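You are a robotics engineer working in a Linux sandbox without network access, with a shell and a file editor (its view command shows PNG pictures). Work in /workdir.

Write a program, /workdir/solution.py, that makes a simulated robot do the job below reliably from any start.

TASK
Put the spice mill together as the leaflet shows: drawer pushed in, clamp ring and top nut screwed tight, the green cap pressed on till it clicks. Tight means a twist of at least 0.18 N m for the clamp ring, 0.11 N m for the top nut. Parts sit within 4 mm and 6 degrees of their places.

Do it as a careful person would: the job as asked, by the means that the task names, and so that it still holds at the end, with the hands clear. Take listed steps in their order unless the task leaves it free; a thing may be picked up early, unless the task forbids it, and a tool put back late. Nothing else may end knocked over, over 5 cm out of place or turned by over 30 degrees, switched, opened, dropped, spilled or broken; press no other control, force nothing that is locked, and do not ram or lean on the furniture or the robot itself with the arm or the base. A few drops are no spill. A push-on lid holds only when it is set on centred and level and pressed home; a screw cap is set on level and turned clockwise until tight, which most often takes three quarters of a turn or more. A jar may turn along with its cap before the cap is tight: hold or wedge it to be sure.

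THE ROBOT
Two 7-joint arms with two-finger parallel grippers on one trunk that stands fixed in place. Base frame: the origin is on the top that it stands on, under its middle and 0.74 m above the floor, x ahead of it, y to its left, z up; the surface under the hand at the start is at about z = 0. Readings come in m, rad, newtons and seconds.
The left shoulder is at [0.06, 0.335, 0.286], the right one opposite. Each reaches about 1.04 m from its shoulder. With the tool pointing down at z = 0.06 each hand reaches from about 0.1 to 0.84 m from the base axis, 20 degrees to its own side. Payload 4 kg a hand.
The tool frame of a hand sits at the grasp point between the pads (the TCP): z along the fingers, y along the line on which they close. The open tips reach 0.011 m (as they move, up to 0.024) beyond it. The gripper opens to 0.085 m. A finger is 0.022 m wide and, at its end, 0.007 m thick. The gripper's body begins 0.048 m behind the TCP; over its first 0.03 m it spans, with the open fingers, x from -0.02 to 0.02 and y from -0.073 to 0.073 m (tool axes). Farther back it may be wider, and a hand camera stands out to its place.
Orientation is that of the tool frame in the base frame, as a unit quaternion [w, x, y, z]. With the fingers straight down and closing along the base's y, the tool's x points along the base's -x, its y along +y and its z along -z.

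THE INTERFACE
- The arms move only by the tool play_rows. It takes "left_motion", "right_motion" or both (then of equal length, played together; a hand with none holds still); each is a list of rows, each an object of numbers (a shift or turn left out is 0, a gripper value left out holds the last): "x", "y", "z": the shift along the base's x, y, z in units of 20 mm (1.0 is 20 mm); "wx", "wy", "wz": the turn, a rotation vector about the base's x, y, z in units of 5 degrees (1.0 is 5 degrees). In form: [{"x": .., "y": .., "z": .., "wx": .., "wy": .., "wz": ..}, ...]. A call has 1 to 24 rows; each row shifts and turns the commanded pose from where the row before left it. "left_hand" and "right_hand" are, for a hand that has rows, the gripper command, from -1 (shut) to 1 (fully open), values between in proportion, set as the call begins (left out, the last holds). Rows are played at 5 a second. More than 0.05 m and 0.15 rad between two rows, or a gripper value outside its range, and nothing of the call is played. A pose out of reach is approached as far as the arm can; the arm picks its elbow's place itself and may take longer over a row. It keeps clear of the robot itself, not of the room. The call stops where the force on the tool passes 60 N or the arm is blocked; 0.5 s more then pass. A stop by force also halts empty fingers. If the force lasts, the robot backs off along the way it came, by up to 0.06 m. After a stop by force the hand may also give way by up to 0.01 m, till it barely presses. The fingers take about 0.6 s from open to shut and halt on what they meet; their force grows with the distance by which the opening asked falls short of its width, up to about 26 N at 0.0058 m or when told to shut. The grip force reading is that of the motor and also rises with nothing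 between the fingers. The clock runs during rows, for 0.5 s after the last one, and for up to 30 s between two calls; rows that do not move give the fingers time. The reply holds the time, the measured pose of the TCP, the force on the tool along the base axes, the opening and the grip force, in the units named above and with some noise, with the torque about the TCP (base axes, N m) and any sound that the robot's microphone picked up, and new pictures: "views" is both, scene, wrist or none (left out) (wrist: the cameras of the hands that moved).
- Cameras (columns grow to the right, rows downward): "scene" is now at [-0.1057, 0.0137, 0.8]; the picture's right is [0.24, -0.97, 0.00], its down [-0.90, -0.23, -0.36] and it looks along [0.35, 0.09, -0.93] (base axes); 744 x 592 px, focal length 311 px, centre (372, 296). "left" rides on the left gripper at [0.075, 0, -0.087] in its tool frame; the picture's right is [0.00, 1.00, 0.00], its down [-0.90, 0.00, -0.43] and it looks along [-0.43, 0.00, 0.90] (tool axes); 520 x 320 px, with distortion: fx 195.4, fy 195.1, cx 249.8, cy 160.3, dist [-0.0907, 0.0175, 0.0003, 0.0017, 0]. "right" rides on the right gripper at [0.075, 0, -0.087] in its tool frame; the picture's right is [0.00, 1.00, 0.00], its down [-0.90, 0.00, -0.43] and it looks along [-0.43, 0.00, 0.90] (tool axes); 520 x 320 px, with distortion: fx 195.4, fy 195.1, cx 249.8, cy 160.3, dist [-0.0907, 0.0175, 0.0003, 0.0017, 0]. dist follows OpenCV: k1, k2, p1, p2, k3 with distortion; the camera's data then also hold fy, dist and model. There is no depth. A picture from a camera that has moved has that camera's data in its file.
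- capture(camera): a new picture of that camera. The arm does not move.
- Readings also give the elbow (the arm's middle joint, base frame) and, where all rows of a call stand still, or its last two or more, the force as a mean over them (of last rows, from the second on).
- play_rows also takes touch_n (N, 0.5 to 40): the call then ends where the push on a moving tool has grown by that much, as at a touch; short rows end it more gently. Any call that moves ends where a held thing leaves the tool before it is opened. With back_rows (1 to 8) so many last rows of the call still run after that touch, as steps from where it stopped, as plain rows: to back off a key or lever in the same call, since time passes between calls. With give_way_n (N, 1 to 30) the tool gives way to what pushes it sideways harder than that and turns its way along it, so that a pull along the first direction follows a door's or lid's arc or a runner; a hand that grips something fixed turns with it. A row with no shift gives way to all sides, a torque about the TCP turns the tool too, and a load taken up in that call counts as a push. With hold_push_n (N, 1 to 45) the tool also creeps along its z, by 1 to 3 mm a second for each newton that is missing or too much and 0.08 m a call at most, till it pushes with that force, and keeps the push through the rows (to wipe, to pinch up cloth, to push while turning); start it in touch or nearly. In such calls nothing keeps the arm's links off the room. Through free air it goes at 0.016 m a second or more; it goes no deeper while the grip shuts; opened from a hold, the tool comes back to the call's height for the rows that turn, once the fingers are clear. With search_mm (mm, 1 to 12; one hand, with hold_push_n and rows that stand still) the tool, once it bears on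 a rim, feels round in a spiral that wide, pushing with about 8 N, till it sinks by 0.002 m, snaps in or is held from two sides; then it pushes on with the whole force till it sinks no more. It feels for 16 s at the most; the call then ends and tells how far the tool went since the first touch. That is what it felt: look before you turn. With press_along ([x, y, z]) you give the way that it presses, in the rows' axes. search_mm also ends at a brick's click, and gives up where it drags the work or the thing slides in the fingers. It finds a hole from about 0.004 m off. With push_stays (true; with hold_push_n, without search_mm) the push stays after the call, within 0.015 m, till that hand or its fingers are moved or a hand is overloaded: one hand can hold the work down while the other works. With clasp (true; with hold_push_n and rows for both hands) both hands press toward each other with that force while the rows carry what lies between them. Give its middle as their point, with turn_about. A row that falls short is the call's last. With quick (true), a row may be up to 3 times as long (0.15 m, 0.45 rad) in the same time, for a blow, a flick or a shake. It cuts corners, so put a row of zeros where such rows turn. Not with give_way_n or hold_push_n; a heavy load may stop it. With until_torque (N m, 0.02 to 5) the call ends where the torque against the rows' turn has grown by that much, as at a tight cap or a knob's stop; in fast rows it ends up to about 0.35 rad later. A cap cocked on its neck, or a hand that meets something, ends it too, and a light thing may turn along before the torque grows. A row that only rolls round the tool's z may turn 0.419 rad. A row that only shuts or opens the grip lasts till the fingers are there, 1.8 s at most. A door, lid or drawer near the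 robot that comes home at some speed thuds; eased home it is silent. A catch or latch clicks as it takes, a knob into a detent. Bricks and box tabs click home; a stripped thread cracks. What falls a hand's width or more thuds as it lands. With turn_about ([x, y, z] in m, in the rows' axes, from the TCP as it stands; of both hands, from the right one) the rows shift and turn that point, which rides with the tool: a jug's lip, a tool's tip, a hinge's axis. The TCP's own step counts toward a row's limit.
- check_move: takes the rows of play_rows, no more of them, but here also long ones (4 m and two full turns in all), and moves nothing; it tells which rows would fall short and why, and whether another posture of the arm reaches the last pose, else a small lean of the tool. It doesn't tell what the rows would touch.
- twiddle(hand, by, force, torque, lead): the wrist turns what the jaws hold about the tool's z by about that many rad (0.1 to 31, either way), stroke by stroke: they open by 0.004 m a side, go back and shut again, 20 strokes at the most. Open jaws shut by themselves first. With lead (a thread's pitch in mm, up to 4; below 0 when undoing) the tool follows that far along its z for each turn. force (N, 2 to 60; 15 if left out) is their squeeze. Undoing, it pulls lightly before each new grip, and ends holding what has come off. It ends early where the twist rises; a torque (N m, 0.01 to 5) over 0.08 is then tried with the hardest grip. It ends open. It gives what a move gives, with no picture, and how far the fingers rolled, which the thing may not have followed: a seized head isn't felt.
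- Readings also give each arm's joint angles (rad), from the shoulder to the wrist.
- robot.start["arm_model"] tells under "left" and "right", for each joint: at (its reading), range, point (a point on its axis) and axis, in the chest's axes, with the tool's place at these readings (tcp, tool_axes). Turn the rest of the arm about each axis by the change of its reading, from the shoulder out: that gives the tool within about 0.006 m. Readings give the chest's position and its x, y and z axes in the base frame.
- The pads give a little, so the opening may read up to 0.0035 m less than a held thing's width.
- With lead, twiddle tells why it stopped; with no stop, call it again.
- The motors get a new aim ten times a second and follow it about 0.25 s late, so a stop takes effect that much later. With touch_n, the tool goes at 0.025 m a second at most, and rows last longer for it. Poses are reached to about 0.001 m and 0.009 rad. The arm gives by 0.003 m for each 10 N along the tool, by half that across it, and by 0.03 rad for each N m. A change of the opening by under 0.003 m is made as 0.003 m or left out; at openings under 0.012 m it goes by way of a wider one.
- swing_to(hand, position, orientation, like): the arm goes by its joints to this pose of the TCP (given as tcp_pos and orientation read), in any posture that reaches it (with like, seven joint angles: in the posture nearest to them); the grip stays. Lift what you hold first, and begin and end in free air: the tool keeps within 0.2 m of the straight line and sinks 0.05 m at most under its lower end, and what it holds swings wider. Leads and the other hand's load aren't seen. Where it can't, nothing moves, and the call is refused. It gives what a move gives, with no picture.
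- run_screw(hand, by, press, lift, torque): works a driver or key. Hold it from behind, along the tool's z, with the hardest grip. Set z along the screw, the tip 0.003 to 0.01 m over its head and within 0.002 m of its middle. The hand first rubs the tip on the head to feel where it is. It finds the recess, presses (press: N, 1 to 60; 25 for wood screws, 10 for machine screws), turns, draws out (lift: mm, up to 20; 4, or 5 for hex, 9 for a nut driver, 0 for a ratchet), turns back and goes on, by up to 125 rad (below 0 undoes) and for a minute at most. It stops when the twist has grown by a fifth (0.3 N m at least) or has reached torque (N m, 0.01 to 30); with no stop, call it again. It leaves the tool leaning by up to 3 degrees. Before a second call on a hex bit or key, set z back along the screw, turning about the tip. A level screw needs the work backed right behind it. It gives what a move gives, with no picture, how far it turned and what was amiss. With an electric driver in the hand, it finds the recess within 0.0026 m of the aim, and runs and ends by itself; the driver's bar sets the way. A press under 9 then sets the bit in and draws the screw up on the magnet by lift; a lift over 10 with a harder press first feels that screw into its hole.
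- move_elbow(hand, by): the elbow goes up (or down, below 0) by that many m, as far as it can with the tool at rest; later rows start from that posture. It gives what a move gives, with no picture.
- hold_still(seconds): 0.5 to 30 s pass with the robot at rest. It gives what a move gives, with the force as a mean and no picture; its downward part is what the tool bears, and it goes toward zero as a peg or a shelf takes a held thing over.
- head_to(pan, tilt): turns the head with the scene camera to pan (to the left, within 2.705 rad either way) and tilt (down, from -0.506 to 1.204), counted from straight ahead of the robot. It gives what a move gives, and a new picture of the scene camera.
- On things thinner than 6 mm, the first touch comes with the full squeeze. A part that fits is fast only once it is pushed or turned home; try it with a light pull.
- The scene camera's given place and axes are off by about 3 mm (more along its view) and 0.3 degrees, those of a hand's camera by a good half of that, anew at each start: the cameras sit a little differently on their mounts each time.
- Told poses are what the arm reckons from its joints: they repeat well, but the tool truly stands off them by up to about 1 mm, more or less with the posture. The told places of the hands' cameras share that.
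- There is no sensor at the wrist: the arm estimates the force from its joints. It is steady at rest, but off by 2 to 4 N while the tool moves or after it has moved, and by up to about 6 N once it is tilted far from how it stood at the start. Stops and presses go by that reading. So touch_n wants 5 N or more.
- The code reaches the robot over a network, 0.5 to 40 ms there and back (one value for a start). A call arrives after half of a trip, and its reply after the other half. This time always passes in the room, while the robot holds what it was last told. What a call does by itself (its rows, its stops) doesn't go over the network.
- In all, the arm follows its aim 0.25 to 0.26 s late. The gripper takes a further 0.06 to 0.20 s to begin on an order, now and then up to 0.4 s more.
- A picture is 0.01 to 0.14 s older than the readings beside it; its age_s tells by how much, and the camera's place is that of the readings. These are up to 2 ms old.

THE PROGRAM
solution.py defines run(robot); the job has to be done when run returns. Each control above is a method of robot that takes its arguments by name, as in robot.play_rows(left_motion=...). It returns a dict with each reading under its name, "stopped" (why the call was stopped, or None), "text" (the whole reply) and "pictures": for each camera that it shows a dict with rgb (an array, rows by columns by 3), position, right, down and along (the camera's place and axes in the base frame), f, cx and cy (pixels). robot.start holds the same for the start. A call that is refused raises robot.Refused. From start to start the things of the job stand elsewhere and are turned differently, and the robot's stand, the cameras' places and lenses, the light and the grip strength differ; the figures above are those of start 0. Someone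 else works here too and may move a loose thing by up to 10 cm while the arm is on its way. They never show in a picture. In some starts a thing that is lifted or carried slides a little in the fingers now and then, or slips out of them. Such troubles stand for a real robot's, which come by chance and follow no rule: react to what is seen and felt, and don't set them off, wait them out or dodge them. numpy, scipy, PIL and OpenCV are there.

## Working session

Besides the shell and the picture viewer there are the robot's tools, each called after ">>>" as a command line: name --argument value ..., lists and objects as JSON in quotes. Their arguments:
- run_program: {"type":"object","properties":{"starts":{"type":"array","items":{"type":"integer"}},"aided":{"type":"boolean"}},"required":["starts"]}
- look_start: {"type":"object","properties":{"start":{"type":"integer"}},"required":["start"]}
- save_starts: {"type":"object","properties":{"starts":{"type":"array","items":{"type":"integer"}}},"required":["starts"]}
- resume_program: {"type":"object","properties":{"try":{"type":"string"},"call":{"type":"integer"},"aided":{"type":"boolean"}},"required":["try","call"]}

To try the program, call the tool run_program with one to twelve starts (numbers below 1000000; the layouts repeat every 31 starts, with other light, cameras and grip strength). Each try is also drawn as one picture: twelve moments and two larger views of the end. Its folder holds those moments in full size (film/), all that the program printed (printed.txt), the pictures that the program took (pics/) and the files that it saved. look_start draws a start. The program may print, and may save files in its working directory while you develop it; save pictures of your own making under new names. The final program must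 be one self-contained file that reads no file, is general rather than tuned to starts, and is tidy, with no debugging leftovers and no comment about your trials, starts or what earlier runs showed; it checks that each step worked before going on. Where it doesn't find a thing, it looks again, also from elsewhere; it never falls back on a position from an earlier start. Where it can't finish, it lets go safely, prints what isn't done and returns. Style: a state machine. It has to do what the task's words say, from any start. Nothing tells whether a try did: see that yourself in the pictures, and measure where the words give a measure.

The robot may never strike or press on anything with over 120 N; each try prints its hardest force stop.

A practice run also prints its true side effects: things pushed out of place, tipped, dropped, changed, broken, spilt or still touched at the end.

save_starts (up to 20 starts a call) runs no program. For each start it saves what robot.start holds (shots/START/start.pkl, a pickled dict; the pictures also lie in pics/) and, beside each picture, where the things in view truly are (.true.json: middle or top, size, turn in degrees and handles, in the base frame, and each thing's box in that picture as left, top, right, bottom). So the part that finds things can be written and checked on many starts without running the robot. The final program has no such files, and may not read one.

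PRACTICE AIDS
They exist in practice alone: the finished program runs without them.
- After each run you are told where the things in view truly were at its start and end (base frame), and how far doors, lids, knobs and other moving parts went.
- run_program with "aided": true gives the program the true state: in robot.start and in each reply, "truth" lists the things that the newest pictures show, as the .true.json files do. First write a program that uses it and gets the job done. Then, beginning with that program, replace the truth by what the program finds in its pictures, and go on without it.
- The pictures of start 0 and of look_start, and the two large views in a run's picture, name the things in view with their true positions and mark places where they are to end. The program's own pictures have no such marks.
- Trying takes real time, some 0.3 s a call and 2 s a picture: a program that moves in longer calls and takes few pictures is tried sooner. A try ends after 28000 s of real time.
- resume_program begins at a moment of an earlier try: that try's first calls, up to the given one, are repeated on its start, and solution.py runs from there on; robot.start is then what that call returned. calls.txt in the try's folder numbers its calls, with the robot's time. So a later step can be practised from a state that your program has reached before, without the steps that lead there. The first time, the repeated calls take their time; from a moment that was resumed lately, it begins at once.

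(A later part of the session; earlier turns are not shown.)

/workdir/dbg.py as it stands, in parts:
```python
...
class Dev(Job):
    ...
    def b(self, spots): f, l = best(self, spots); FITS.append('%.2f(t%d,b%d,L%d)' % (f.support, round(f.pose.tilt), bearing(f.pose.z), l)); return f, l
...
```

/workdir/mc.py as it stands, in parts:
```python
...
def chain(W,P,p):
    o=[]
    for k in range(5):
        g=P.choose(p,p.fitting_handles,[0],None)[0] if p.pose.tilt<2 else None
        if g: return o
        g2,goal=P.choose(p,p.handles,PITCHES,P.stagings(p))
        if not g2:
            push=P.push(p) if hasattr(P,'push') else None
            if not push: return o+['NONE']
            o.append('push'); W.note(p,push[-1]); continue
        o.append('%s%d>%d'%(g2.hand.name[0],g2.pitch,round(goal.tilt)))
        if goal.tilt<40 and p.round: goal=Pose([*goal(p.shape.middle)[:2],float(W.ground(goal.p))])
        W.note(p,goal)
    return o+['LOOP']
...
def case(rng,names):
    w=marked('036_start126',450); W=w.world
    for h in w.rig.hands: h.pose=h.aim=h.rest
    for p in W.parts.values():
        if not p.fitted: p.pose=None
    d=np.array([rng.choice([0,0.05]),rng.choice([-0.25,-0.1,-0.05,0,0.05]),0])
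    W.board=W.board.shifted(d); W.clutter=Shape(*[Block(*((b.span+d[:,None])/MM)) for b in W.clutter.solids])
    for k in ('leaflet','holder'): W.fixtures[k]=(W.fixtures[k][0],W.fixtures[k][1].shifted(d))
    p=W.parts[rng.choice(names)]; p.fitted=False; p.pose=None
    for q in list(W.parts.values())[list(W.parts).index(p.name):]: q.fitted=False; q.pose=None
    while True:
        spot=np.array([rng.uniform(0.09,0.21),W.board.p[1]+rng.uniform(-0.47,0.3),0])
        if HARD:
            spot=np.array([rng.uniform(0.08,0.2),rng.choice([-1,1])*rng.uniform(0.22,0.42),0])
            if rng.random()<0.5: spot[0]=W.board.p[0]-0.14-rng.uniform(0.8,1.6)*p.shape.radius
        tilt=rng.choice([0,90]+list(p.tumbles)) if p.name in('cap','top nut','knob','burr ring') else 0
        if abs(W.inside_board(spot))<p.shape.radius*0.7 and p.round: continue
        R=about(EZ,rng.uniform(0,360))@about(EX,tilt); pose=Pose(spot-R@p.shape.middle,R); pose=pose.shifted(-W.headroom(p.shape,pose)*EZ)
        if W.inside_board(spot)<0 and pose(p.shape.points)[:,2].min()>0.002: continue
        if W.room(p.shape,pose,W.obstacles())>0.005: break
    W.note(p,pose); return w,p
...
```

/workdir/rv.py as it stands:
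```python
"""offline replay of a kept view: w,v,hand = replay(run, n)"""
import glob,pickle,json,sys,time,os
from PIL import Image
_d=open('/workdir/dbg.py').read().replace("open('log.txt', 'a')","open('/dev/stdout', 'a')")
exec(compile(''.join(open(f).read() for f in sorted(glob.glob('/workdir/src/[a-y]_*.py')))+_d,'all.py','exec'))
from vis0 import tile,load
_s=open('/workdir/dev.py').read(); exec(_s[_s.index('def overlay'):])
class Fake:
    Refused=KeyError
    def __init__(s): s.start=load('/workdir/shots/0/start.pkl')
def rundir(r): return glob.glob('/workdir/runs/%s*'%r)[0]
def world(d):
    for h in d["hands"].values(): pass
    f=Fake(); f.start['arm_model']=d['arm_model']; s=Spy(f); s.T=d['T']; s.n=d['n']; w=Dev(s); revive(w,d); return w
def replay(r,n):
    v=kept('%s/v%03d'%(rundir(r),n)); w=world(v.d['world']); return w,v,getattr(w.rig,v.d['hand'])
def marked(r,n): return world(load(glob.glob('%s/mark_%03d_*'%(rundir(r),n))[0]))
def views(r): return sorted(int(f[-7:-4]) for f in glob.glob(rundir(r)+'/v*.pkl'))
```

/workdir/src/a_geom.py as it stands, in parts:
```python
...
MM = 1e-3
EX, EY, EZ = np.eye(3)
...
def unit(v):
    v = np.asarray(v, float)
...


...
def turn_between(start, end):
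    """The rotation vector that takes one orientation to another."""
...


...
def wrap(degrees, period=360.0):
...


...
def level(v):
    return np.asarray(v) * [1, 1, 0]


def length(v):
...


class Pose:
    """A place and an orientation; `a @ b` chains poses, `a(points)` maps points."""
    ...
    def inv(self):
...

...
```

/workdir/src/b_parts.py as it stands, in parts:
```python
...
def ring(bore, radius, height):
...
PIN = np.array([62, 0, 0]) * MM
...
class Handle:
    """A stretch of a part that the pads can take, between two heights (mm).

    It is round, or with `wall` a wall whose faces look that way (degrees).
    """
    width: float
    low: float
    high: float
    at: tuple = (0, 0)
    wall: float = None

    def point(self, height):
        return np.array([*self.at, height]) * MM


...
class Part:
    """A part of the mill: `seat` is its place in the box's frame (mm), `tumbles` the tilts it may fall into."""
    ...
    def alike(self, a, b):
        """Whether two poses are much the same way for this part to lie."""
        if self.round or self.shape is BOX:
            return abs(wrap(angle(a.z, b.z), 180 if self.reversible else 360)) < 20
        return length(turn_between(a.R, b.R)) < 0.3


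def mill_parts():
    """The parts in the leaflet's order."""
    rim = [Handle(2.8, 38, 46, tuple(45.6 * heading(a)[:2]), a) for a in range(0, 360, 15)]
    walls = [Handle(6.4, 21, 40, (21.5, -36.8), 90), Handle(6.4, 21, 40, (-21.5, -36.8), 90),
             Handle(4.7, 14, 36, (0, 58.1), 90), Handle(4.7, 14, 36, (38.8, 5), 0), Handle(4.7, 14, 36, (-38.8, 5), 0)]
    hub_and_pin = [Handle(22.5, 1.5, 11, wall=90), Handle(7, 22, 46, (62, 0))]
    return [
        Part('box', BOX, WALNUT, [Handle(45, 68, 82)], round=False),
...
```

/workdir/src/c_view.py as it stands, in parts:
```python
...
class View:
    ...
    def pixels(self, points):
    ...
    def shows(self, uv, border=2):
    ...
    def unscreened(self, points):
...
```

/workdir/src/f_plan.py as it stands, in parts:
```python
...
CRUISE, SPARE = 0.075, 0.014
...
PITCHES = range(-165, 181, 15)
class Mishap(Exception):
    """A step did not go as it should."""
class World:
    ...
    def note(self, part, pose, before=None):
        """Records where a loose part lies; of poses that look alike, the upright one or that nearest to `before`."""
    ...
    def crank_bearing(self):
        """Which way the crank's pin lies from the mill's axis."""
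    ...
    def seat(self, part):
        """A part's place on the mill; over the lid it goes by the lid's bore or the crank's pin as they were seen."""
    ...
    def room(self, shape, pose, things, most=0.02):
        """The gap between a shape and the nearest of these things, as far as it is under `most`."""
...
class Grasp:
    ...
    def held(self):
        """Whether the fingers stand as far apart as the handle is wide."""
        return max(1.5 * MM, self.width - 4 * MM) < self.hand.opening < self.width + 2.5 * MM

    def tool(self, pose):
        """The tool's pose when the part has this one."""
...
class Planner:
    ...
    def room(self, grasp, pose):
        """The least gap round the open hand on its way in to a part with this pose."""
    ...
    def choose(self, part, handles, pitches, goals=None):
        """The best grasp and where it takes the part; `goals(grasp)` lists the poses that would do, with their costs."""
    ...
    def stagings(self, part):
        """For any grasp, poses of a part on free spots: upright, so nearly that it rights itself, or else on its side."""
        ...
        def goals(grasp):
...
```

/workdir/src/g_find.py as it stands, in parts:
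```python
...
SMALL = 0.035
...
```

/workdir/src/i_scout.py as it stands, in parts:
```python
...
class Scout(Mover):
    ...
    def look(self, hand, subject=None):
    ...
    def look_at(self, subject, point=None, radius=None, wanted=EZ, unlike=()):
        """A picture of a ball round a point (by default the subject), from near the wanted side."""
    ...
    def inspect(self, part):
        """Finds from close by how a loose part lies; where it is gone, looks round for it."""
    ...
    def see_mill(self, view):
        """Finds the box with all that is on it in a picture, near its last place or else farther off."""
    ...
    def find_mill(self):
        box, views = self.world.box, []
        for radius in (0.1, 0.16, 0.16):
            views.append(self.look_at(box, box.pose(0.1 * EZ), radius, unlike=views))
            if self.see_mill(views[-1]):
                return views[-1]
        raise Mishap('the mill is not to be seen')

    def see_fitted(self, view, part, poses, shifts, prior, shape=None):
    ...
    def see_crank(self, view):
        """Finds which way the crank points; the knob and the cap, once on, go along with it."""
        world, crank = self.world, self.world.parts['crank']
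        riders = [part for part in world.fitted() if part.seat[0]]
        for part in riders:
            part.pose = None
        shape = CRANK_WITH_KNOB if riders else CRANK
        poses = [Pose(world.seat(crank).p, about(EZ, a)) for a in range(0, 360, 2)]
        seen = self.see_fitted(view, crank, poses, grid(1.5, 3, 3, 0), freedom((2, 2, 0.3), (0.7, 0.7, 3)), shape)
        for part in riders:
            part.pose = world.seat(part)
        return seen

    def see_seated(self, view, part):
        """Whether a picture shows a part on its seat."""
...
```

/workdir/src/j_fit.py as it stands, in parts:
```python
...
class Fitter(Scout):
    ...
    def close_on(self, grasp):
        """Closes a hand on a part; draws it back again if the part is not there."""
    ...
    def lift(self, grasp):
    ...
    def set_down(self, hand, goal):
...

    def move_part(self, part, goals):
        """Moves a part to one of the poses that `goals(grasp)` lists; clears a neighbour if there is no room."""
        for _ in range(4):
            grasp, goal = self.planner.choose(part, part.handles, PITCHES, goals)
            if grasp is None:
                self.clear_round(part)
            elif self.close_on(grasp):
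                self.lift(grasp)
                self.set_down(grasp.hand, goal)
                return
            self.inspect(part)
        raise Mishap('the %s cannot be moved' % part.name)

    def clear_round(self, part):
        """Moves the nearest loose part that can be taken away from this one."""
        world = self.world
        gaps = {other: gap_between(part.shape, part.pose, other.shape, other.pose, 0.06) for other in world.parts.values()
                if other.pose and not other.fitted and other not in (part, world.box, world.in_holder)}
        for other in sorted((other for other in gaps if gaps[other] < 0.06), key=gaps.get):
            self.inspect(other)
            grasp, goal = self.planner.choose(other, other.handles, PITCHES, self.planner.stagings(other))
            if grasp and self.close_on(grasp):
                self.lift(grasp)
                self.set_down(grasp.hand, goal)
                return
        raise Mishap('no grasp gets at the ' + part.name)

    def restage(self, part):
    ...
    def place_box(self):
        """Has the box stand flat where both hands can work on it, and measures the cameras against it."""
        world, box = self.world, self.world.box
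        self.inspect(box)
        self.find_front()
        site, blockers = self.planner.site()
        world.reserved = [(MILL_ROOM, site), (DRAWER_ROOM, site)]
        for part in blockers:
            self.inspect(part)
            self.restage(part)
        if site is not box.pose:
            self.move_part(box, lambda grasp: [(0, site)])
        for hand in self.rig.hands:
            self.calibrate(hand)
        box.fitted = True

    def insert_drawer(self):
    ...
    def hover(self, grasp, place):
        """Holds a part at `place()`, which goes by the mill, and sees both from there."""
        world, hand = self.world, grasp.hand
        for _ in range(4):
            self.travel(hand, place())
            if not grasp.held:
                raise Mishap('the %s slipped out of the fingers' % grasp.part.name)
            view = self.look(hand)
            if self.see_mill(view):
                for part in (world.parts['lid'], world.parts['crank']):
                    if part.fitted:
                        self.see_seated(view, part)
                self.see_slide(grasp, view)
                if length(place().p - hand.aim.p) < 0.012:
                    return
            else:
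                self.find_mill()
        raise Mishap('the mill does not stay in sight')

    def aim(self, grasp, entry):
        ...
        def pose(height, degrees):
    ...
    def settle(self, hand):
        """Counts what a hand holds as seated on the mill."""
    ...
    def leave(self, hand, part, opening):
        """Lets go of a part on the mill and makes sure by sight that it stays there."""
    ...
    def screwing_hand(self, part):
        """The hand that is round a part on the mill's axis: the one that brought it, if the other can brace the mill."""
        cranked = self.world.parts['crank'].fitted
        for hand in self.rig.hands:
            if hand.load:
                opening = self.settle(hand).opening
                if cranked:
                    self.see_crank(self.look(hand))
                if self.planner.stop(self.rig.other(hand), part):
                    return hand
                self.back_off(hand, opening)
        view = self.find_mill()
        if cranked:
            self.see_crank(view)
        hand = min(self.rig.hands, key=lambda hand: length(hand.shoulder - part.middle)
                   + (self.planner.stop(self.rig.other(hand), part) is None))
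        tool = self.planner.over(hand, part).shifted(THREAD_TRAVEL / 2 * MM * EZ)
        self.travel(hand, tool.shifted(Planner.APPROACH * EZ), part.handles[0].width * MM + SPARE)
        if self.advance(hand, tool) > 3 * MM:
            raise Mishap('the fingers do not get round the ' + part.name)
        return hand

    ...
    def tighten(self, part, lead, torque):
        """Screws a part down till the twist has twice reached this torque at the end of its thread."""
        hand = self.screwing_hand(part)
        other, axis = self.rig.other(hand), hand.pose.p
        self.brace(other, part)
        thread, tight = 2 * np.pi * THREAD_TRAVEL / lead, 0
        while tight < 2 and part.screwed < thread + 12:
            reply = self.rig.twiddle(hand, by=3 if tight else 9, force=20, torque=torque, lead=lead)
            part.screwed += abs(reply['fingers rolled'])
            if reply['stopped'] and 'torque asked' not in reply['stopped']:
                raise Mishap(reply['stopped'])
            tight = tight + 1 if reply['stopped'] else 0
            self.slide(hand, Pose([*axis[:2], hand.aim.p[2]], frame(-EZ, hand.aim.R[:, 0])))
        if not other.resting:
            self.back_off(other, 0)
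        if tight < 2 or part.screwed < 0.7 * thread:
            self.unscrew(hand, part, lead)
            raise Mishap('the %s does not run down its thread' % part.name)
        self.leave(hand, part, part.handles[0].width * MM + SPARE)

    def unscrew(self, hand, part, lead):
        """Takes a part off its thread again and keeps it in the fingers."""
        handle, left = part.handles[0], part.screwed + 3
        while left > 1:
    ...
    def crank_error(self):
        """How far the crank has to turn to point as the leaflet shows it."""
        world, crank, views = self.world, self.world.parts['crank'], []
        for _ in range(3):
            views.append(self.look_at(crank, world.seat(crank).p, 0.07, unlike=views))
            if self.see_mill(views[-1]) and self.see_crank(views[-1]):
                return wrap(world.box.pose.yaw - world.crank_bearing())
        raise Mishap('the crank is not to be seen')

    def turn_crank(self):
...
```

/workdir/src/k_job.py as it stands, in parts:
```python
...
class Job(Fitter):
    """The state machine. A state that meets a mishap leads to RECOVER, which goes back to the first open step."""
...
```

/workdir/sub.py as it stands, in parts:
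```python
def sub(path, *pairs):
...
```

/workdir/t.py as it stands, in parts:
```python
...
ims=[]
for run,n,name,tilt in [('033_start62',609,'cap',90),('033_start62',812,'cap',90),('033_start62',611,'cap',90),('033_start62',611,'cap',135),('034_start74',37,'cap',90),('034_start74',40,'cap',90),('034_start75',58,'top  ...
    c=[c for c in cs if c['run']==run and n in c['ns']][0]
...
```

```bash
cd /workdir && cp -r src bak/09 && python3 - <<'E'
from sub import sub
sub('src/b_parts.py',("""    It is round, or with `wall` a wall whose faces look that way (degrees).
    \"\"\"
""","""    It is round, or with `wall` a wall whose faces look that way (degrees). It may feel thinner by `give`.
    \"\"\"
"""),("    wall: float = None\n","    wall: float = None\n    give: float = 4\n"),
("""        return length(turn_between(a.R, b.R)) < 0.3
""","""        return length(turn_between(a.R, b.R)) < 0.3

    def bundled(self):
        \"\"\"A stand-in for the part as it lies: an upright drum round it, to be pinched across its middle any way.\"\"\"
        points = (self.pose(self.shape.points) - self.middle) / MM
        radius, low, high = np.hypot(*points.T[:2]).max(), points[:, 2].min(), points[:, 2].max()
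        thinnest = (self.shape.high - self.shape.low).min() / MM
        waist = Handle(2 * radius, max(1.2, -low - 5), -low + 1, give=2 * radius - thinnest + 4)
        return Part(self.name, ring(0, radius, high - low), self.colour, [waist], pose=Pose(self.middle + low * MM * EZ))
"""))
sub('src/f_plan.py',("max(1.5 * MM, self.width - 4 * MM) < self.hand.opening","max(1.5 * MM, self.width - self.handle.give * MM) < self.hand.opening"))
sub('src/j_fit.py',("""    def move_part(self, part, goals):
        \"\"\"Moves a part to one of the poses that `goals(grasp)` lists; clears a neighbour if there is no room.\"\"\"
        for _ in range(4):
            grasp, goal = self.planner.choose(part, part.handles, PITCHES, goals)
            if grasp is None:
                self.clear_round(part)
            elif self.close_on(grasp):
                self.lift(grasp)
                self.set_down(grasp.hand, goal)
                return
            self.inspect(part)
""","""    def carry(self, grasp, goal):
        \"\"\"Takes a part to the goal; False if the fingers did not find it.\"\"\"
        if not self.close_on(grasp):
            return False
        self.lift(grasp)
        self.set_down(grasp.hand, goal)
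        return True

    def move_part(self, part, goals):
        \"\"\"Moves a part to one of the poses that `goals(grasp)` lists; makes room first if no grasp gets at it.\"\"\"
        for _ in range(4):
            grasp, goal = self.planner.choose(part, part.handles, PITCHES, goals)
            if grasp and self.carry(grasp, goal):
                return
            if not grasp and not self.clear_round(part) and not self.pluck(part):
                raise Mishap('no grasp gets at the ' + part.name)
            self.inspect(part)
"""),
("""        \"\"\"Moves the nearest loose part that can be taken away from this one.\"\"\"
""","""        \"\"\"Moves the nearest loose part that can be taken away from this one, if there is any.\"\"\"
"""),
("""            if grasp and self.close_on(grasp):
                self.lift(grasp)
                self.set_down(grasp.hand, goal)
                return
        raise Mishap('no grasp gets at the ' + part.name)
""","""            if grasp and self.carry(grasp, goal):
                return True
        return False

    def pluck(self, part):
        \"\"\"Pinches a small part whichever way there is room, and lays it on a free spot just as it lay.\"\"\"
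        if part.shape.radius > SMALL:
            return False
        bundle, lying, part.pose = part.bundled(), part.pose, None
        within = bundle.pose.inv @ lying
        grasp, goal = self.planner.choose(bundle, bundle.handles, PITCHES, self.planner.stagings(bundle))
        if grasp:
            self.carry(grasp, goal)
        part.pose = bundle.pose @ within
        return grasp is not None
"""),
("""                for part in (world.parts['lid'], world.parts['crank']):""","""                for part in (world.parts['lid'], world.parts['crank']):"""),
("""        view = self.look(hand)
        for _ in range(2):
            if self.see_mill(view) and self.see_seated(view, part):
                return
            view = self.look_at(part, radius=0.06, unlike=[view])
        seat, part.pose, part.fitted = part.pose, None, False
""","""        views = [self.look(hand)]
        while not (self.see_mill(views[-1]) and self.see_seated(views[-1], part)):
            if len(views) == 3:
                return self.look_for_fallen(part)
            slant = EZ + unit(level(world.rig.middle - part.middle))
            views.append(self.look_at(part, radius=0.06, wanted=slant, unlike=views))

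    def look_for_fallen(self, part):
        \"\"\"Makes sure that a part which cannot be seen on its seat does not lie elsewhere.\"\"\"
        seat, part.pose, part.fitted = part.pose, None, False
"""),
("""        cranked = self.world.parts['crank'].fitted
        for hand in self.rig.hands:
            if hand.load:
                opening = self.settle(hand).opening
                if cranked:
                    self.see_crank(self.look(hand))
""","""        for hand in self.rig.hands:
            if hand.load:
                opening = self.settle(hand).opening
"""),
("""        view = self.find_mill()
        if cranked:
            self.see_crank(view)
        hand = min(""","""        self.find_mill()
        hand = min("""),
("""        self.leave(hand, part, part.handles[0].width * MM + SPARE)

    def unscrew""","""        self.leave(hand, part, part.handles[0].width * MM + SPARE)
        if self.world.parts['crank'].fitted:
            self.find_mill()

    def unscrew"""),
("""        world, crank, views = self.world, self.world.parts['crank'], []
        for _ in range(3):
            views.append(self.look_at(crank, world.seat(crank).p, 0.07, unlike=views))
            if self.see_mill(views[-1]) and self.see_crank(views[-1]):
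                return wrap(world.box.pose.yaw - world.crank_bearing())
        raise Mishap('the crank is not to be seen')
""","""        self.find_mill()
        return wrap(self.world.box.pose.yaw - self.world.crank_bearing())
"""))
sub('src/i_scout.py',("""        box, views = self.world.box, []
        for radius in (0.1, 0.16, 0.16):
            views.append(self.look_at(box, box.pose(0.1 * EZ), radius, unlike=views))
            if self.see_mill(views[-1]):
                return views[-1]
        raise Mishap('the mill is not to be seen')
""","""        \"\"\"Finds where the mill stands and which way its crank points, from one side after another.\"\"\"
        box, crank, views = self.world.box, self.world.parts['crank'], []
        radius = 0.07 if crank.fitted else 0.1
        for _ in range(4):
            point = self.world.seat(crank).p if crank.fitted else box.pose(0.1 * EZ)
            views.append(self.look_at(box, point, radius, unlike=views))
            if not self.see_mill(views[-1]):
                radius = 0.16
            elif not crank.fitted or self.see_crank(views[-1]):
                return
        raise Mishap('the mill is not to be seen')
"""),
("""        \"\"\"Finds which way the crank points; the knob and the cap, once on, go along with it.\"\"\"
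        world, crank = self.world, self.world.parts['crank']
""","""        \"\"\"Finds which way the crank points, if its arm is in sight; the knob and the cap go along with it.\"\"\"
        world, crank = self.world, self.world.parts['crank']
        before = crank.pose
"""),
("""        for part in riders:
            part.pose = world.seat(part)
""","""        arm = crank.pose(np.linspace(0.4 * PIN, PIN, 7) + 5 * MM * EZ)
        if np.mean(view.shows(view.pixels(arm)) & view.unscreened(arm)) < 0.5:
            crank.pose, seen = before, False
        for part in riders:
            part.pose = world.seat(part)
"""))
sub('mc.py',("""            push=P.push(p) if hasattr(P,'push') else None
            if not push: return o+['NONE']
            o.append('push'); W.note(p,push[-1]); continue
""","""            b,l,p.pose=p.bundled(),p.pose,None; within=b.pose.inv@l
            g3,goal=P.choose(b,b.handles,PITCHES,P.stagings(b))
            if not g3: return o+['NONE']
            o.append('PLUCK %s%d>%d'%(g3.hand.name[0],g3.pitch,round(goal.tilt))); W.note(p,goal@within); continue
"""))
E
time ./both mc.py "[100,103,104,116,120,128,131,138,155]" "[45,157,158,160,163,172,179,186,195]"
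cat > t6.py <<'E'
from rv import *
for r in ['036_start133','036_start126','033_start70','033_start62']:
  for n in views(r):
    w,v,h=replay(r,n); c=w.world.parts['crank']
    if not c.fitted or not w.world.box.fitted: continue
    if np.linalg.norm(level(v.tool.p-w.world.box.pose.p))>0.2 or v.tool.p[2]<0.205: continue
    if not Job.see_mill(w,v): continue
    print(r,n,end=''); w.see_crank(v); print('       ->',Job.see_crank(w,v))
E
python3 t6.py | paste - - | cut -c1-200
```

```text
100 top nut [ 127. -284.   14.] tilt 90 b 159 edge -72 ['PLUCK l-30>0', 'r-75>30'] 6s
103 cap [ 186. -241.    8.] tilt 135 b 68 edge -13 ['PLUCK l0>0', 'r90>90', 'r75>15'] 7s
104 burr ring [ 145. -371.   18.] tilt 90 b 84 edge -123 ['PLUCK r-30>0', 'r60>0'] 5s
116 lock collar [136. 340.   4.] tilt 0 b 113 edge -48 ['NONE'] 3s
120 knob [ 149. -333.   13.] tilt 90 b -97 edge -84 ['PLUCK r-30>0', 'l75>15'] 4s
128 cap [122. 384.   8.] tilt 90 b 0 edge -78 ['PLUCK l-45>0', 'l75>30'] 3s
131 burr ring [ 90. 417.  18.] tilt 90 b 139 edge -60 ['PLUCK l-45>0', 'r75>15'] 3s
138 cap [184. 338.   8.] tilt 135 b -61 edge -16 ['PLUCK l-30>0', 'l105>90', 'l-75>30'] 7s
155 knob [ 99. 409.  13.] tilt 90 b -153 edge -51 ['PLUCK l-45>0', 'r-60>15'] 3s
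45 cap [141. 376.   8.] tilt 135 b 57 edge -58 ['l90>90', 'l-75>30'] 3s
157 top nut [128. 401.  14.] tilt 90 b 148 edge -21 ['PLUCK l-45>0', 'l-75>30'] 4s
158 cap [133. 417.   7.] tilt 180 b -141 edge -16 ['PLUCK l-30>0', 'r-120>105', 'r90>30'] 12s
160 burr ring [120. 392.  18.] tilt 90 b -52 edge -30 ['PLUCK l-45>0', 'l60>15'] 3s
163 cap [ 141. -321.    8.] tilt 90 b -131 edge -72 ['NONE'] 2s
172 cap [137. 294.   8.] tilt 90 b -144 edge -13 ['PLUCK l-45>0', 'l75>30'] 4s
179 top nut [176. 248.  14.] tilt 90 b -106 edge -23 ['PLUCK l-30>0', 'l60>15'] 6s
186 cap [137. 411.   8.] tilt 135 b -133 edge -12 ['PLUCK l-30>0', 'r-120>90', 'r-75>30'] 6s
195 top nut [ 129. -254.   14.] tilt 90 b 140 edge -20 ['PLUCK l-15>0', 'r-75>30'] 5s
  #419 t0 seated crank True ['0.56/258'] at [328  71 193] tilt 0/1 err [-0.3 -2.2 -0.2] yaw -0.2	  #419 t0 seated crank True ['0.56/258'] at [328  71 193] tilt 0/1 err [-0.3 -2.2 -0.2] yaw -0.2
  #434 t0 seated crank True ['0.80/240'] at [328  72 193] tilt 0/1 err [-0.4 -1.1 -0.2] yaw -0.7	  #434 t0 seated crank True ['0.80/240'] at [328  72 193] tilt 0/1 err [-0.4 -1.1 -0.2] yaw -0.7
  #444 t0 seated crank True ['0.68/164'] at [329  71 193] tilt 0/3 err [-0.6 -1.9  0.8] yaw -1.7	  #444 t0 seated crank True ['0.68/164'] at [329  71 193] tilt 0/3 err [-0.6 -1.9  0.8] yaw -1.7
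  #454 t0 seated crank True ['0.66/223'] at [330  72 193] tilt 0/3 err [-0.1 -1.4  0.9] yaw -0.8	  #454 t0 seated crank True ['0.66/223'] at [330  72 193] tilt 0/3 err [-0.1 -1.4  0.9] yaw -0.8
  #458 t0 seated crank True ['0.77/48'] at [297  44 193] tilt 0/3 err [-33.8 -27.2  -0.1] yaw 85.2	  #458 t0 seated crank True ['0.77/48'] at [297  44 193] tilt 0/3 err [-33.8 -27.2  -0.1] yaw 85.2
  #481 t0 seated crank True ['0.63/140'] at [348  12 193] tilt 0/0 err [-0.3 -0.3 -1.1] yaw 2.1	  #481 t0 seated crank True ['0.63/140'] at [348  12 193] tilt 0/0 err [-0.3 -0.3 -1.1] yaw 2.1
  #492 t0 seated crank True ['0.72/69'] at [346  15 193] tilt 0/0 err [-2.3  3.  -1.1] yaw 0.7	  #492 t0 seated crank True ['0.72/69'] at [346  15 193] tilt 0/0 err [-2.3  3.  -1.1] yaw 0.7
  #494 t0 seated crank True ['0.59/149'] at [347  14 193] tilt 0/0 err [-1.1  2.3 -1.1] yaw -1.5	  #494 t0 seated crank True ['0.59/149'] at [347  14 193] tilt 0/0 err [-1.1  2.3 -1.1] yaw -1.5
  #503 t0 seated crank True ['0.64/141'] at [350  11 193] tilt 0/1 err [-0.3  0.4 -0.1] yaw -1.2	  #503 t0 seated crank True ['0.64/141'] at [350  11 193] tilt 0/1 err [-0.3  0.4 -0.1] yaw -1.2
  #521 t0 seated crank True ['0.55/144'] at [349  11 193] tilt 0/1 err [-1.1  0.2 -0. ] yaw 0.7	  #521 t0 seated crank True ['0.55/144'] at [349  11 193] tilt 0/1 err [-1.1  0.2 -0. ] yaw 0.7
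  #540 t0 seated crank True ['0.58/292'] at [349  11 193] tilt 0/1 err [-0.7  0.  -0.1] yaw 0.6	  #540 t0 seated crank True ['0.58/292'] at [349  11 193] tilt 0/1 err [-0.7  0.  -0.1] yaw 0.6
  #542 t0 seated crank True ['0.68/139'] at [350  10 193] tilt 0/1 err [-0.4 -0.8 -0.1] yaw 0.4	  #542 t0 seated crank True ['0.68/139'] at [350  10 193] tilt 0/1 err [-0.4 -0.8 -0.1] yaw 0.4
  #569 t0 seated crank True ['0.49/192'] at [349  10 193] tilt 0/1 err [-1.4 -0.6 -0. ] yaw 1.4	  #569 t0 seated crank True ['0.49/192'] at [349  10 193] tilt 0/1 err [-1.4 -0.6 -0. ] yaw 1.4
  #579 t0 seated crank True ['0.51/137'] at [349   9 193] tilt 0/2 err [-1.4 -1.7 -0. ] yaw 4.1	  #579 t0 seated crank True ['0.51/137'] at [349   9 193] tilt 0/2 err [-1.4 -1.7 -0. ] yaw 4.1
  #581 t0 seated crank True ['0.64/112'] at [349  10 193] tilt 0/2 err [-0.7 -0.6 -0. ] yaw 0.8	  #581 t0 seated crank True ['0.64/112'] at [349  10 193] tilt 0/2 err [-0.7 -0.6 -0. ] yaw 0.8
  #589 t0 seated crank True ['0.69/121'] at [337   5 193] tilt 0/2 err [0.3 0.3 0. ] yaw -0.9	  #589 t0 seated crank True ['0.69/121'] at [337   5 193] tilt 0/2 err [0.3 0.3 0. ] yaw -0.9
  #312 t0 seated crank True ['0.72/173'] at [285   8 193] tilt 0/2 err [-1.   0.9 -0.2] yaw 0.2	  #312 t0 seated crank True ['0.72/173'] at [285   8 193] tilt 0/2 err [-1.   0.9 -0.2] yaw 0.2
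  #337 t0 seated crank True ['0.67/179'] at [286  10 193] tilt 0/3 err [-0.4  1.   0.8] yaw -0.1	  #337 t0 seated crank True ['0.67/179'] at [286  10 193] tilt 0/3 err [-0.4  1.   0.8] yaw -0.1
  #347 t0 seated crank True ['0.61/138'] at [288  10 193] tilt 0/3 err [2.4 0.2 0.8] yaw 2.2	  #347 t0 seated crank True ['0.61/138'] at [288  10 193] tilt 0/3 err [2.4 0.2 0.8] yaw 2.2
  #349 t0 seated crank True ['0.58/148'] at [285   9 193] tilt 0/3 err [-0.6 -1.   0.8] yaw -3.4	  #349 t0 seated crank True ['0.58/148'] at [285   9 193] tilt 0/3 err [-0.6 -1.   0.8] yaw -3.4
  #351 t0 seated crank True ['0.62/155'] at [286  10 193] tilt 0/3 err [-0.   0.1  0.8] yaw -0.5	  #351 t0 seated crank True ['0.62/155'] at [286  10 193] tilt 0/3 err [-0.   0.1  0.8] yaw -0.5
  #353 t0 seated crank True ['0.64/125'] at [287   9 193] tilt 0/3 err [ 1.3 -1.   0.8] yaw -1.1	  #353 t0 seated crank True ['0.64/125'] at [287   9 193] tilt 0/3 err [ 1.3 -1.   0.8] yaw -1.1
  #372 t0 seated crank True ['0.58/164'] at [287   9 193] tilt 0/3 err [ 0.9 -1.3  0.8] yaw -2.0	  #372 t0 seated crank True ['0.58/164'] at [287   9 193] tilt 0/3 err [ 0.9 -1.3  0.8] yaw -2.0
  #395 t0 seated crank True ['0.61/238'] at [287   9 193] tilt 0/3 err [ 0.9 -1.2  0.8] yaw -1.4	  #395 t0 seated crank True ['0.61/238'] at [287   9 193] tilt 0/3 err [ 0.9 -1.2  0.8] yaw -1.4
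  #425 t0 seated crank True ['0.59/138'] at [286   9 193] tilt 0/3 err [-0.5 -0.7  0.8] yaw -1.0	  #425 t0 seated crank True ['0.59/138'] at [286   9 193] tilt 0/3 err [-0.5 -0.7  0.8] yaw -1.0
  #446 t0 seated crank True ['0.72/128'] at [287   8 193] tilt 0/3 err [ 1.1 -1.9  0.8] yaw -3.0	  #446 t0 seated crank True ['0.72/128'] at [287   8 193] tilt 0/3 err [ 1.1 -1.9  0.8] yaw -3.0
  #454 t0 seated crank True ['0.67/159'] at [287  10 193] tilt 0/3 err [ 1.3 -0.3  0.8] yaw 0.8	  #454 t0 seated crank True ['0.67/159'] at [287  10 193] tilt 0/3 err [ 1.3 -0.3  0.8] yaw 0.8
  #475 t0 seated crank True ['0.57/152'] at [287   9 193] tilt 0/3 err [ 0.8 -1.   0.8] yaw -2.1	  #475 t0 seated crank True ['0.57/152'] at [287   9 193] tilt 0/3 err [ 0.8 -1.   0.8] yaw -2.1
  #485 t0 seated crank True ['0.66/160'] at [287   9 193] tilt 0/3 err [ 0.8 -0.6  0.8] yaw 0.3	  #485 t0 seated crank True ['0.66/160'] at [287   9 193] tilt 0/3 err [ 0.8 -0.6  0.8] yaw 0.3
  #506 t0 seated crank True ['0.65/217'] at [287   9 193] tilt 0/3 err [ 0.7 -1.1  0.8] yaw -1.5	  #506 t0 seated crank True ['0.65/217'] at [287   9 193] tilt 0/3 err [ 0.7 -1.1  0.8] yaw -1.5
  #516 t0 seated crank True ['0.68/160'] at [287   9 193] tilt 0/3 err [ 0.8 -0.7  0.8] yaw 0.0	  #516 t0 seated crank True ['0.68/160'] at [287   9 193] tilt 0/3 err [ 0.8 -0.7  0.8] yaw 0.0
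  #538 t0 seated crank True ['0.70/127'] at [287   8 193] tilt 0/3 err [ 1.1 -1.8  0.8] yaw -3.2	  #538 t0 seated crank True ['0.70/127'] at [287   8 193] tilt 0/3 err [ 1.1 -1.8  0.8] yaw -3.2
  #327 t0 seated crank True ['0.71/234'] at [349   7 193] tilt 0/3 err [-1.8  0.1  0.7] yaw -0.3	  #327 t0 seated crank True ['0.71/234'] at [349   7 193] tilt 0/3 err [-1.8  0.1  0.7] yaw -0.3
  #338 t0 seated crank True ['0.57/232'] at [349   7 193] tilt 0/3 err [-2.2 -0.1  0.7] yaw 0.1	  #338 t0 seated crank True ['0.57/232'] at [349   7 193] tilt 0/3 err [-2.2 -0.1  0.7] yaw 0.1
  #346 t0 seated crank True ['0.63/157'] at [348   7 193] tilt 0/3 err [-2.7  0.   0.7] yaw -0.0	  #346 t0 seated crank True ['0.63/157'] at [348   7 193] tilt 0/3 err [-2.7  0.   0.7] yaw -0.0
  #361 t0 seated crank True ['0.59/202'] at [349   7 193] tilt 0/3 err [-1.5 -0.2  0.7] yaw 1.1	  #361 t0 seated crank True ['0.59/202'] at [349   7 193] tilt 0/3 err [-1.5 -0.2  0.7] yaw 1.1
  #365 t0 seated crank True ['0.51/294'] at [348   8 193] tilt 0/3 err [-0.6 -0.1  0.8] yaw -0.4	  #365 t0 seated crank True ['0.51/294'] at [348   8 193] tilt 0/3 err [-0.6 -0.1  0.8] yaw -0.4
  #388 t0 seated crank True ['0.67/134'] at [342  -8 193] tilt 0/1 err [-0.1 -0.6 -0.2] yaw 0.8	  #388 t0 seated crank True ['0.67/134'] at [342  -8 193] tilt 0/1 err [-0.1 -0.6 -0.2] yaw 0.8
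  #412 t0 seated crank True ['0.66/186'] at [343  -6 193] tilt 0/1 err [ 1.   1.3 -0.2] yaw -2.8	  #412 t0 seated crank True ['0.66/186'] at [343  -6 193] tilt 0/1 err [ 1.   1.3 -0.2] yaw -2.8
  #414 t0 seated crank True ['0.61/199'] at [343  -6 193] tilt 0/1 err [ 0.9  0.7 -0.2] yaw -0.4	  #414 t0 seated crank True ['0.61/199'] at [343  -6 193] tilt 0/1 err [ 0.9  0.7 -0.2] yaw -0.4
  #423 t0 seated crank True ['0.58/138'] at [344  -8 193] tilt 0/2 err [ 1.2 -0.1 -0.2] yaw -0.8	  #423 t0 seated crank True ['0.58/138'] at [344  -8 193] tilt 0/2 err [ 1.2 -0.1 -0.2] yaw -0.8
  #433 t0 seated crank True ['0.54/197'] at [344  -8 193] tilt 0/2 err [ 1.1  0.  -0.2] yaw -0.9	  #433 t0 seated crank True ['0.54/197'] at [344  -8 193] tilt 0/2 err [ 1.1  0.  -0.2] yaw -0.9
  #442 t0 seated crank True ['0.59/136'] at [344  -8 193] tilt 0/1 err [ 0.6  0.1 -0.2] yaw -1.2	  #442 t0 seated crank True ['0.59/136'] at [344  -8 193] tilt 0/1 err [ 0.6  0.1 -0.2] yaw -1.2
  #444 t0 seated crank True ['0.61/135'] at [343  -8 193] tilt 0/1 err [ 0.2 -0.2 -0.1] yaw 0.5	  #444 t0 seated crank True ['0.61/135'] at [343  -8 193] tilt 0/1 err [ 0.2 -0.2 -0.1] yaw 0.5
  #453 t0 seated crank True ['0.60/126'] at [312 -19 193] tilt 0/2 err [-1.4 -0.2 -0.1] yaw 0.5	  #453 t0 seated crank True ['0.60/126'] at [312 -19 193] tilt 0/2 err [-1.4 -0.2 -0.1] yaw 0.5
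  #461 t0 seated crank True ['0.60/132'] at [311 -19 193] tilt 0/2 err [-1.7  0.  -0.1] yaw 1.4	  #461 t0 seated crank True ['0.60/132'] at [311 -19 193] tilt 0/2 err [-1.7  0.  -0.1] yaw 1.4
  #469 t0 seated crank True ['0.59/131'] at [311 -19 193] tilt 0/2 err [-1.6 -0.1 -0.1] yaw 0.9	  #469 t0 seated crank True ['0.59/131'] at [311 -19 193] tilt 0/2 err [-1.6 -0.1 -0.1] yaw 0.9
  #302 t0 seated crank True ['0.73/180'] at [273 115 193] tilt 0/4 err [-0.6  1.2 -1.2] yaw -0.1	  #302 t0 seated crank True ['0.73/180'] at [273 115 193] tilt 0/4 err [-0.6  1.2 -1.2] yaw -0.1
  #325 t0 seated crank True ['0.63/172'] at [272 115 193] tilt 0/4 err [-1.5  1.3 -1.2] yaw 0.4	  #325 t0 seated crank True ['0.63/172'] at [272 115 193] tilt 0/4 err [-1.5  1.3 -1.2] yaw 0.4
  #336 t0 seated crank True ['0.44/226'] at [272 117 193] tilt 0/4 err [-1.7  3.  -1.2] yaw 0.3	  #336 t0 seated crank True ['0.44/226'] at [272 117 193] tilt 0/4 err [-1.7  3.  -1.2] yaw 0.3
  #358 t0 seated crank True ['0.70/174'] at [273 114 193] tilt 0/4 err [ 0.5  0.2 -1.2] yaw -0.1	  #358 t0 seated crank True ['0.70/174'] at [273 114 193] tilt 0/4 err [ 0.5  0.2 -1.2] yaw -0.1
  #366 t0 seated crank True ['0.70/146'] at [274 117 193] tilt 0/3 err [1.2 1.9 0.8] yaw -1.3	  #366 t0 seated crank True ['0.70/146'] at [274 117 193] tilt 0/3 err [1.2 1.9 0.8] yaw -1.3
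  #375 t0 seated crank True ['0.70/163'] at [273 116 193] tilt 0/3 err [0.2 1.3 0.8] yaw 0.4	  #375 t0 seated crank True ['0.70/163'] at [273 116 193] tilt 0/3 err [0.2 1.3 0.8] yaw 0.4
  #379 t0 seated crank True ['0.75/63'] at [273 116 193] tilt 0/3 err [ 0.1 -0.2 -0.2] yaw 0.6	  #379 t0 seated crank True ['0.75/63'] at [273 116 193] tilt 0/3 err [ 0.1 -0.2 -0.2] yaw 0.6
  #402 t0 seated crank True ['0.71/121'] at [266 180 193] tilt 0/1 err [ 0.7 -0.3 -0.2] yaw 1.1	  #402 t0 seated crank True ['0.71/121'] at [266 180 193] tilt 0/1 err [ 0.7 -0.3 -0.2] yaw 1.1
  #426 t0 seated crank True ['0.70/38'] at [267 175 193] tilt 0/1 err [ 2.4 -6.3 -0.2] yaw -5.0	  #426 t0 seated crank True ['0.70/38'] at [267 175 193] tilt 0/1 err [ 2.4 -6.3 -0.2] yaw -5.0
  #428 t0 seated crank True ['0.67/152'] at [265 180 193] tilt 0/1 err [ 0.1 -0.6 -0.2] yaw -1.9	  #428 t0 seated crank True ['0.67/152'] at [265 180 193] tilt 0/1 err [ 0.1 -0.6 -0.2] yaw -1.9
  #437 t0 seated crank True ['0.70/138'] at [264 181 193] tilt 0/2 err [-0.6 -0.9 -0.2] yaw -2.1	  #437 t0 seated crank True ['0.70/138'] at [264 181 193] tilt 0/2 err [-0.6 -0.9 -0.2] yaw -2.1
  #451 t0 seated crank True ['0.65/192'] at [264 182 193] tilt 0/2 err [-1.1 -0.1 -0.1] yaw -0.5	  #451 t0 seated crank True ['0.65/192'] at [264 182 193] tilt 0/2 err [-1.1 -0.1 -0.1] yaw -0.5
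  #464 t0 seated crank True ['0.65/193'] at [264 182 193] tilt 0/2 err [-1.  -0.4 -0.1] yaw -0.4	  #464 t0 seated crank True ['0.65/193'] at [264 182 193] tilt 0/2 err [-1.  -0.4 -0.1] yaw -0.4
  #486 t0 seated crank True ['0.64/206'] at [264 182 193] tilt 0/2 err [-1.4 -0.  -0.1] yaw -0.5	  #486 t0 seated crank True ['0.64/206'] at [264 182 193] tilt 0/2 err [-1.4 -0.  -0.1] yaw -0.5
  #523 t0 seated crank True ['0.62/208'] at [263 182 193] tilt 0/2 err [-0.8  0.8 -0. ] yaw 0.2	  #523 t0 seated crank True ['0.62/208'] at [263 182 193] tilt 0/2 err [-0.8  0.8 -0. ] yaw 0.2
  #569 t0 seated crank True ['0.69/139'] at [263 181 193] tilt 0/2 err [-0.7  0.1 -0. ] yaw -0.7	  #569 t0 seated crank True ['0.69/139'] at [263 181 193] tilt 0/2 err [-0.7  0.1 -0. ] yaw -0.7
  #578 t0 seated crank True ['0.70/74'] at [263 182 193] tilt 0/2 err [-0.6  0.9  0. ] yaw -0.0	  #578 t0 seated crank True ['0.70/74'] at [263 182 193] tilt 0/2 err [-0.6  0.9  0. ] yaw -0.0
  #619 t0 seated crank True ['0.62/209'] at [262 181 193] tilt 0/2 err [-1.8  0.5  0. ] yaw 0.4	  #619 t0 seated crank True ['0.62/209'] at [262 181 193] tilt 0/2 err [-1.8  0.5  0. ] yaw 0.4
  #632 t0 seated crank True ['0.57/190'] at [262 180 193] tilt 0/2 err [-1.3 -0.5  0.1] yaw -1.3	  #632 t0 seated crank True ['0.57/190'] at [262 180 193] tilt 0/2 err [-1.3 -0.5  0.1] yaw -1.3
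  #654 t0 seated crank True ['0.60/184'] at [262 181 193] tilt 0/2 err [-1.1 -0.4  0.1] yaw -1.2	  #654 t0 seated crank True ['0.60/184'] at [262 181 193] tilt 0/2 err [-1.1 -0.4  0.1] yaw -1.2
  #691 t0 seated crank True ['0.59/192'] at [262 181 193] tilt 0/2 err [-0.9  0.   0.1] yaw 1.3	  #691 t0 seated crank True ['0.59/192'] at [262 181 193] tilt 0/2 err [-0.9  0.   0.1] yaw 1.3
  #737 t0 seated crank True ['0.67/139'] at [263 180 193] tilt 0/2 err [-0.6 -0.7  0.1] yaw -0.7	  #737 t0 seated crank True ['0.67/139'] at [263 180 193] tilt 0/2 err [-0.6 -0.7  0.1] yaw -0.7
  #746 t0 seated crank True ['0.61/174'] at [263 181 193] tilt 0/2 err [-0.8  0.2  0.1] yaw 0.1	  #746 t0 seated crank True ['0.61/174'] at [263 181 193] tilt 0/2 err [-0.8  0.2  0.1] yaw 0.1
  #773 t0 seated crank True ['0.53/196'] at [263 180 193] tilt 0/2 err [-1.  -1.4  0.1] yaw 0.6	  #773 t0 seated crank True ['0.53/196'] at [263 180 193] tilt 0/2 err [-1.  -1.4  0.1] yaw 0.6
  #788 t0 seated crank True ['0.36/148'] at [262 182 193] tilt 0/7 err [ 3.8 -8.4  1.1] yaw 1.0	  #788 t0 seated crank True ['0.36/148'] at [262 182 193] tilt 0/7 err [ 3.8 -8.4  1.1] yaw 1.0
  #797 t0 seated crank True ['0.31/205'] at [260 179 193] tilt 0/7 err [  2.4 -11.    1.1] yaw -5.2	  #797 t0 seated crank True ['0.31/205'] at [260 179 193] tilt 0/7 err [  2.4 -11.    1.1] yaw -5.2
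  #799 t0 seated crank True ['0.72/29'] at [263 183 193] tilt 0/7 err [ 5.4 -7.4  1.1] yaw -1.3	  #799 t0 seated crank True ['0.72/29'] at [263 183 193] tilt 0/7 err [ 5.4 -7.4  1.1] yaw -1.3
  #821 t0 seated crank True ['0.34/187'] at [261 177 193] tilt 0/7 err [  3.  -11.6   1.1] yaw -1.8	  #821 t0 seated crank True ['0.34/187'] at [261 177 193] tilt 0/7 err [  3.  -11.6   1.1] yaw -1.8
  #839 t0 seated crank True ['0.63/126'] at [241 146 193] tilt 0/2 err [-0.3  1.9  0.1] yaw 1.1	  #839 t0 seated crank True ['0.63/126'] at [241 146 193] tilt 0/2 err [-0.3  1.9  0.1] yaw 1.1
  #849 t0 seated crank True ['0.64/142'] at [241 146 193] tilt 0/2 err [-0.2  1.8  0.1] yaw 0.2	  #849 t0 seated crank True ['0.64/142'] at [241 146 193] tilt 0/2 err [-0.2  1.8  0.1] yaw 0.2
  #889 t0 seated crank True ['0.59/142'] at [240 149 193] tilt 0/2 err [0.1 0.6 0.1] yaw 1.3	  #889 t0 seated crank True ['0.59/142'] at [240 149 193] tilt 0/2 err [0.1 0.6 0.1] yaw 1.3
  #891 t0 seated crank True ['0.57/204'] at [240 147 193] tilt 0/2 err [-0.3 -1.1  0.1] yaw -2.0	  #891 t0 seated crank True ['0.57/204'] at [240 147 193] tilt 0/2 err [-0.3 -1.1  0.1] yaw -2.0
  #900 t0 seated crank True ['0.60/141'] at [240 146 193] tilt 0/2 err [-0.  -0.5  0.1] yaw -1.8	  #900 t0 seated crank True ['0.60/141'] at [240 146 193] tilt 0/2 err [-0.  -0.5  0.1] yaw -1.8
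  #902 t0 seated crank True ['0.66/113'] at [240 146 193] tilt 0/2 err [ 0.1 -0.8  0.1] yaw -2.5	  #902 t0 seated crank True ['0.66/113'] at [240 146 193] tilt 0/2 err [ 0.1 -0.8  0.1] yaw -2.5
  #912 t0 seated crank True ['0.68/133'] at [290 117 193] tilt 0/1 err [-1.2  0.5  0.2] yaw 2.5	  #912 t0 seated crank True ['0.68/133'] at [290 117 193] tilt 0/1 err [-1.2  0.5  0.2] yaw 2.5
036_start133 419       -> True	036_start133 434       -> True
036_start133 444       -> True	036_start133 454       -> True
036_start133 458       -> False	036_start133 481       -> True
036_start133 492       -> False	036_start133 494       -> True
036_start133 503       -> True	036_start133 521       -> True
036_start133 540       -> True	036_start133 542       -> True
036_start133 569       -> True	036_start133 579       -> True
036_start133 581       -> True	036_start133 589       -> True
036_start126 312       -> True	036_start126 337       -> True
036_start126 347       -> True	036_start126 349       -> True
036_start126 351       -> True	036_start126 353       -> True
036_start126 372       -> True	036_start126 395       -> True
036_start126 425       -> True	036_start126 446       -> False
036_start126 454       -> True	036_start126 475       -> True
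036_start126 485       -> True	036_start126 506       -> True
036_start126 516       -> True	036_start126 538       -> False
033_start70 327       -> True	033_start70 338       -> True
033_start70 346       -> True	033_start70 361       -> True
033_start70 365       -> True	033_start70 388       -> True
033_start70 412       -> True	033_start70 414       -> True
033_start70 423       -> True	033_start70 433       -> True
033_start70 442       -> True	033_start70 444       -> True
033_start70 453       -> True	033_start70 461       -> True
033_start70 469       -> True	033_start62 302       -> True
033_start62 325       -> True	033_start62 336       -> True
033_start62 358       -> True	033_start62 366       -> True
033_start62 375       -> True	033_start62 379       -> False
033_start62 402       -> True	033_start62 426       -> False
033_start62 428       -> True	033_start62 437       -> True
033_start62 451       -> True	033_start62 464       -> True
033_start62 486       -> True	033_start62 523       -> True
033_start62 569       -> True	033_start62 578       -> True
033_start62 619       -> True	033_start62 632       -> True
033_start62 654       -> True	033_start62 691       -> True
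033_start62 737       -> True	033_start62 746       -> True
033_start62 773       -> True	033_start62 788       -> True
033_start62 797       -> True	033_start62 799       -> False
033_start62 821       -> True	033_start62 839       -> True
033_start62 849       -> True	033_start62 889       -> True
033_start62 891       -> True	033_start62 900       -> True
033_start62 902       -> True	033_start62 912       -> True
real	0m46.706s
user	1m26.615s
sys	0m1.067s
```

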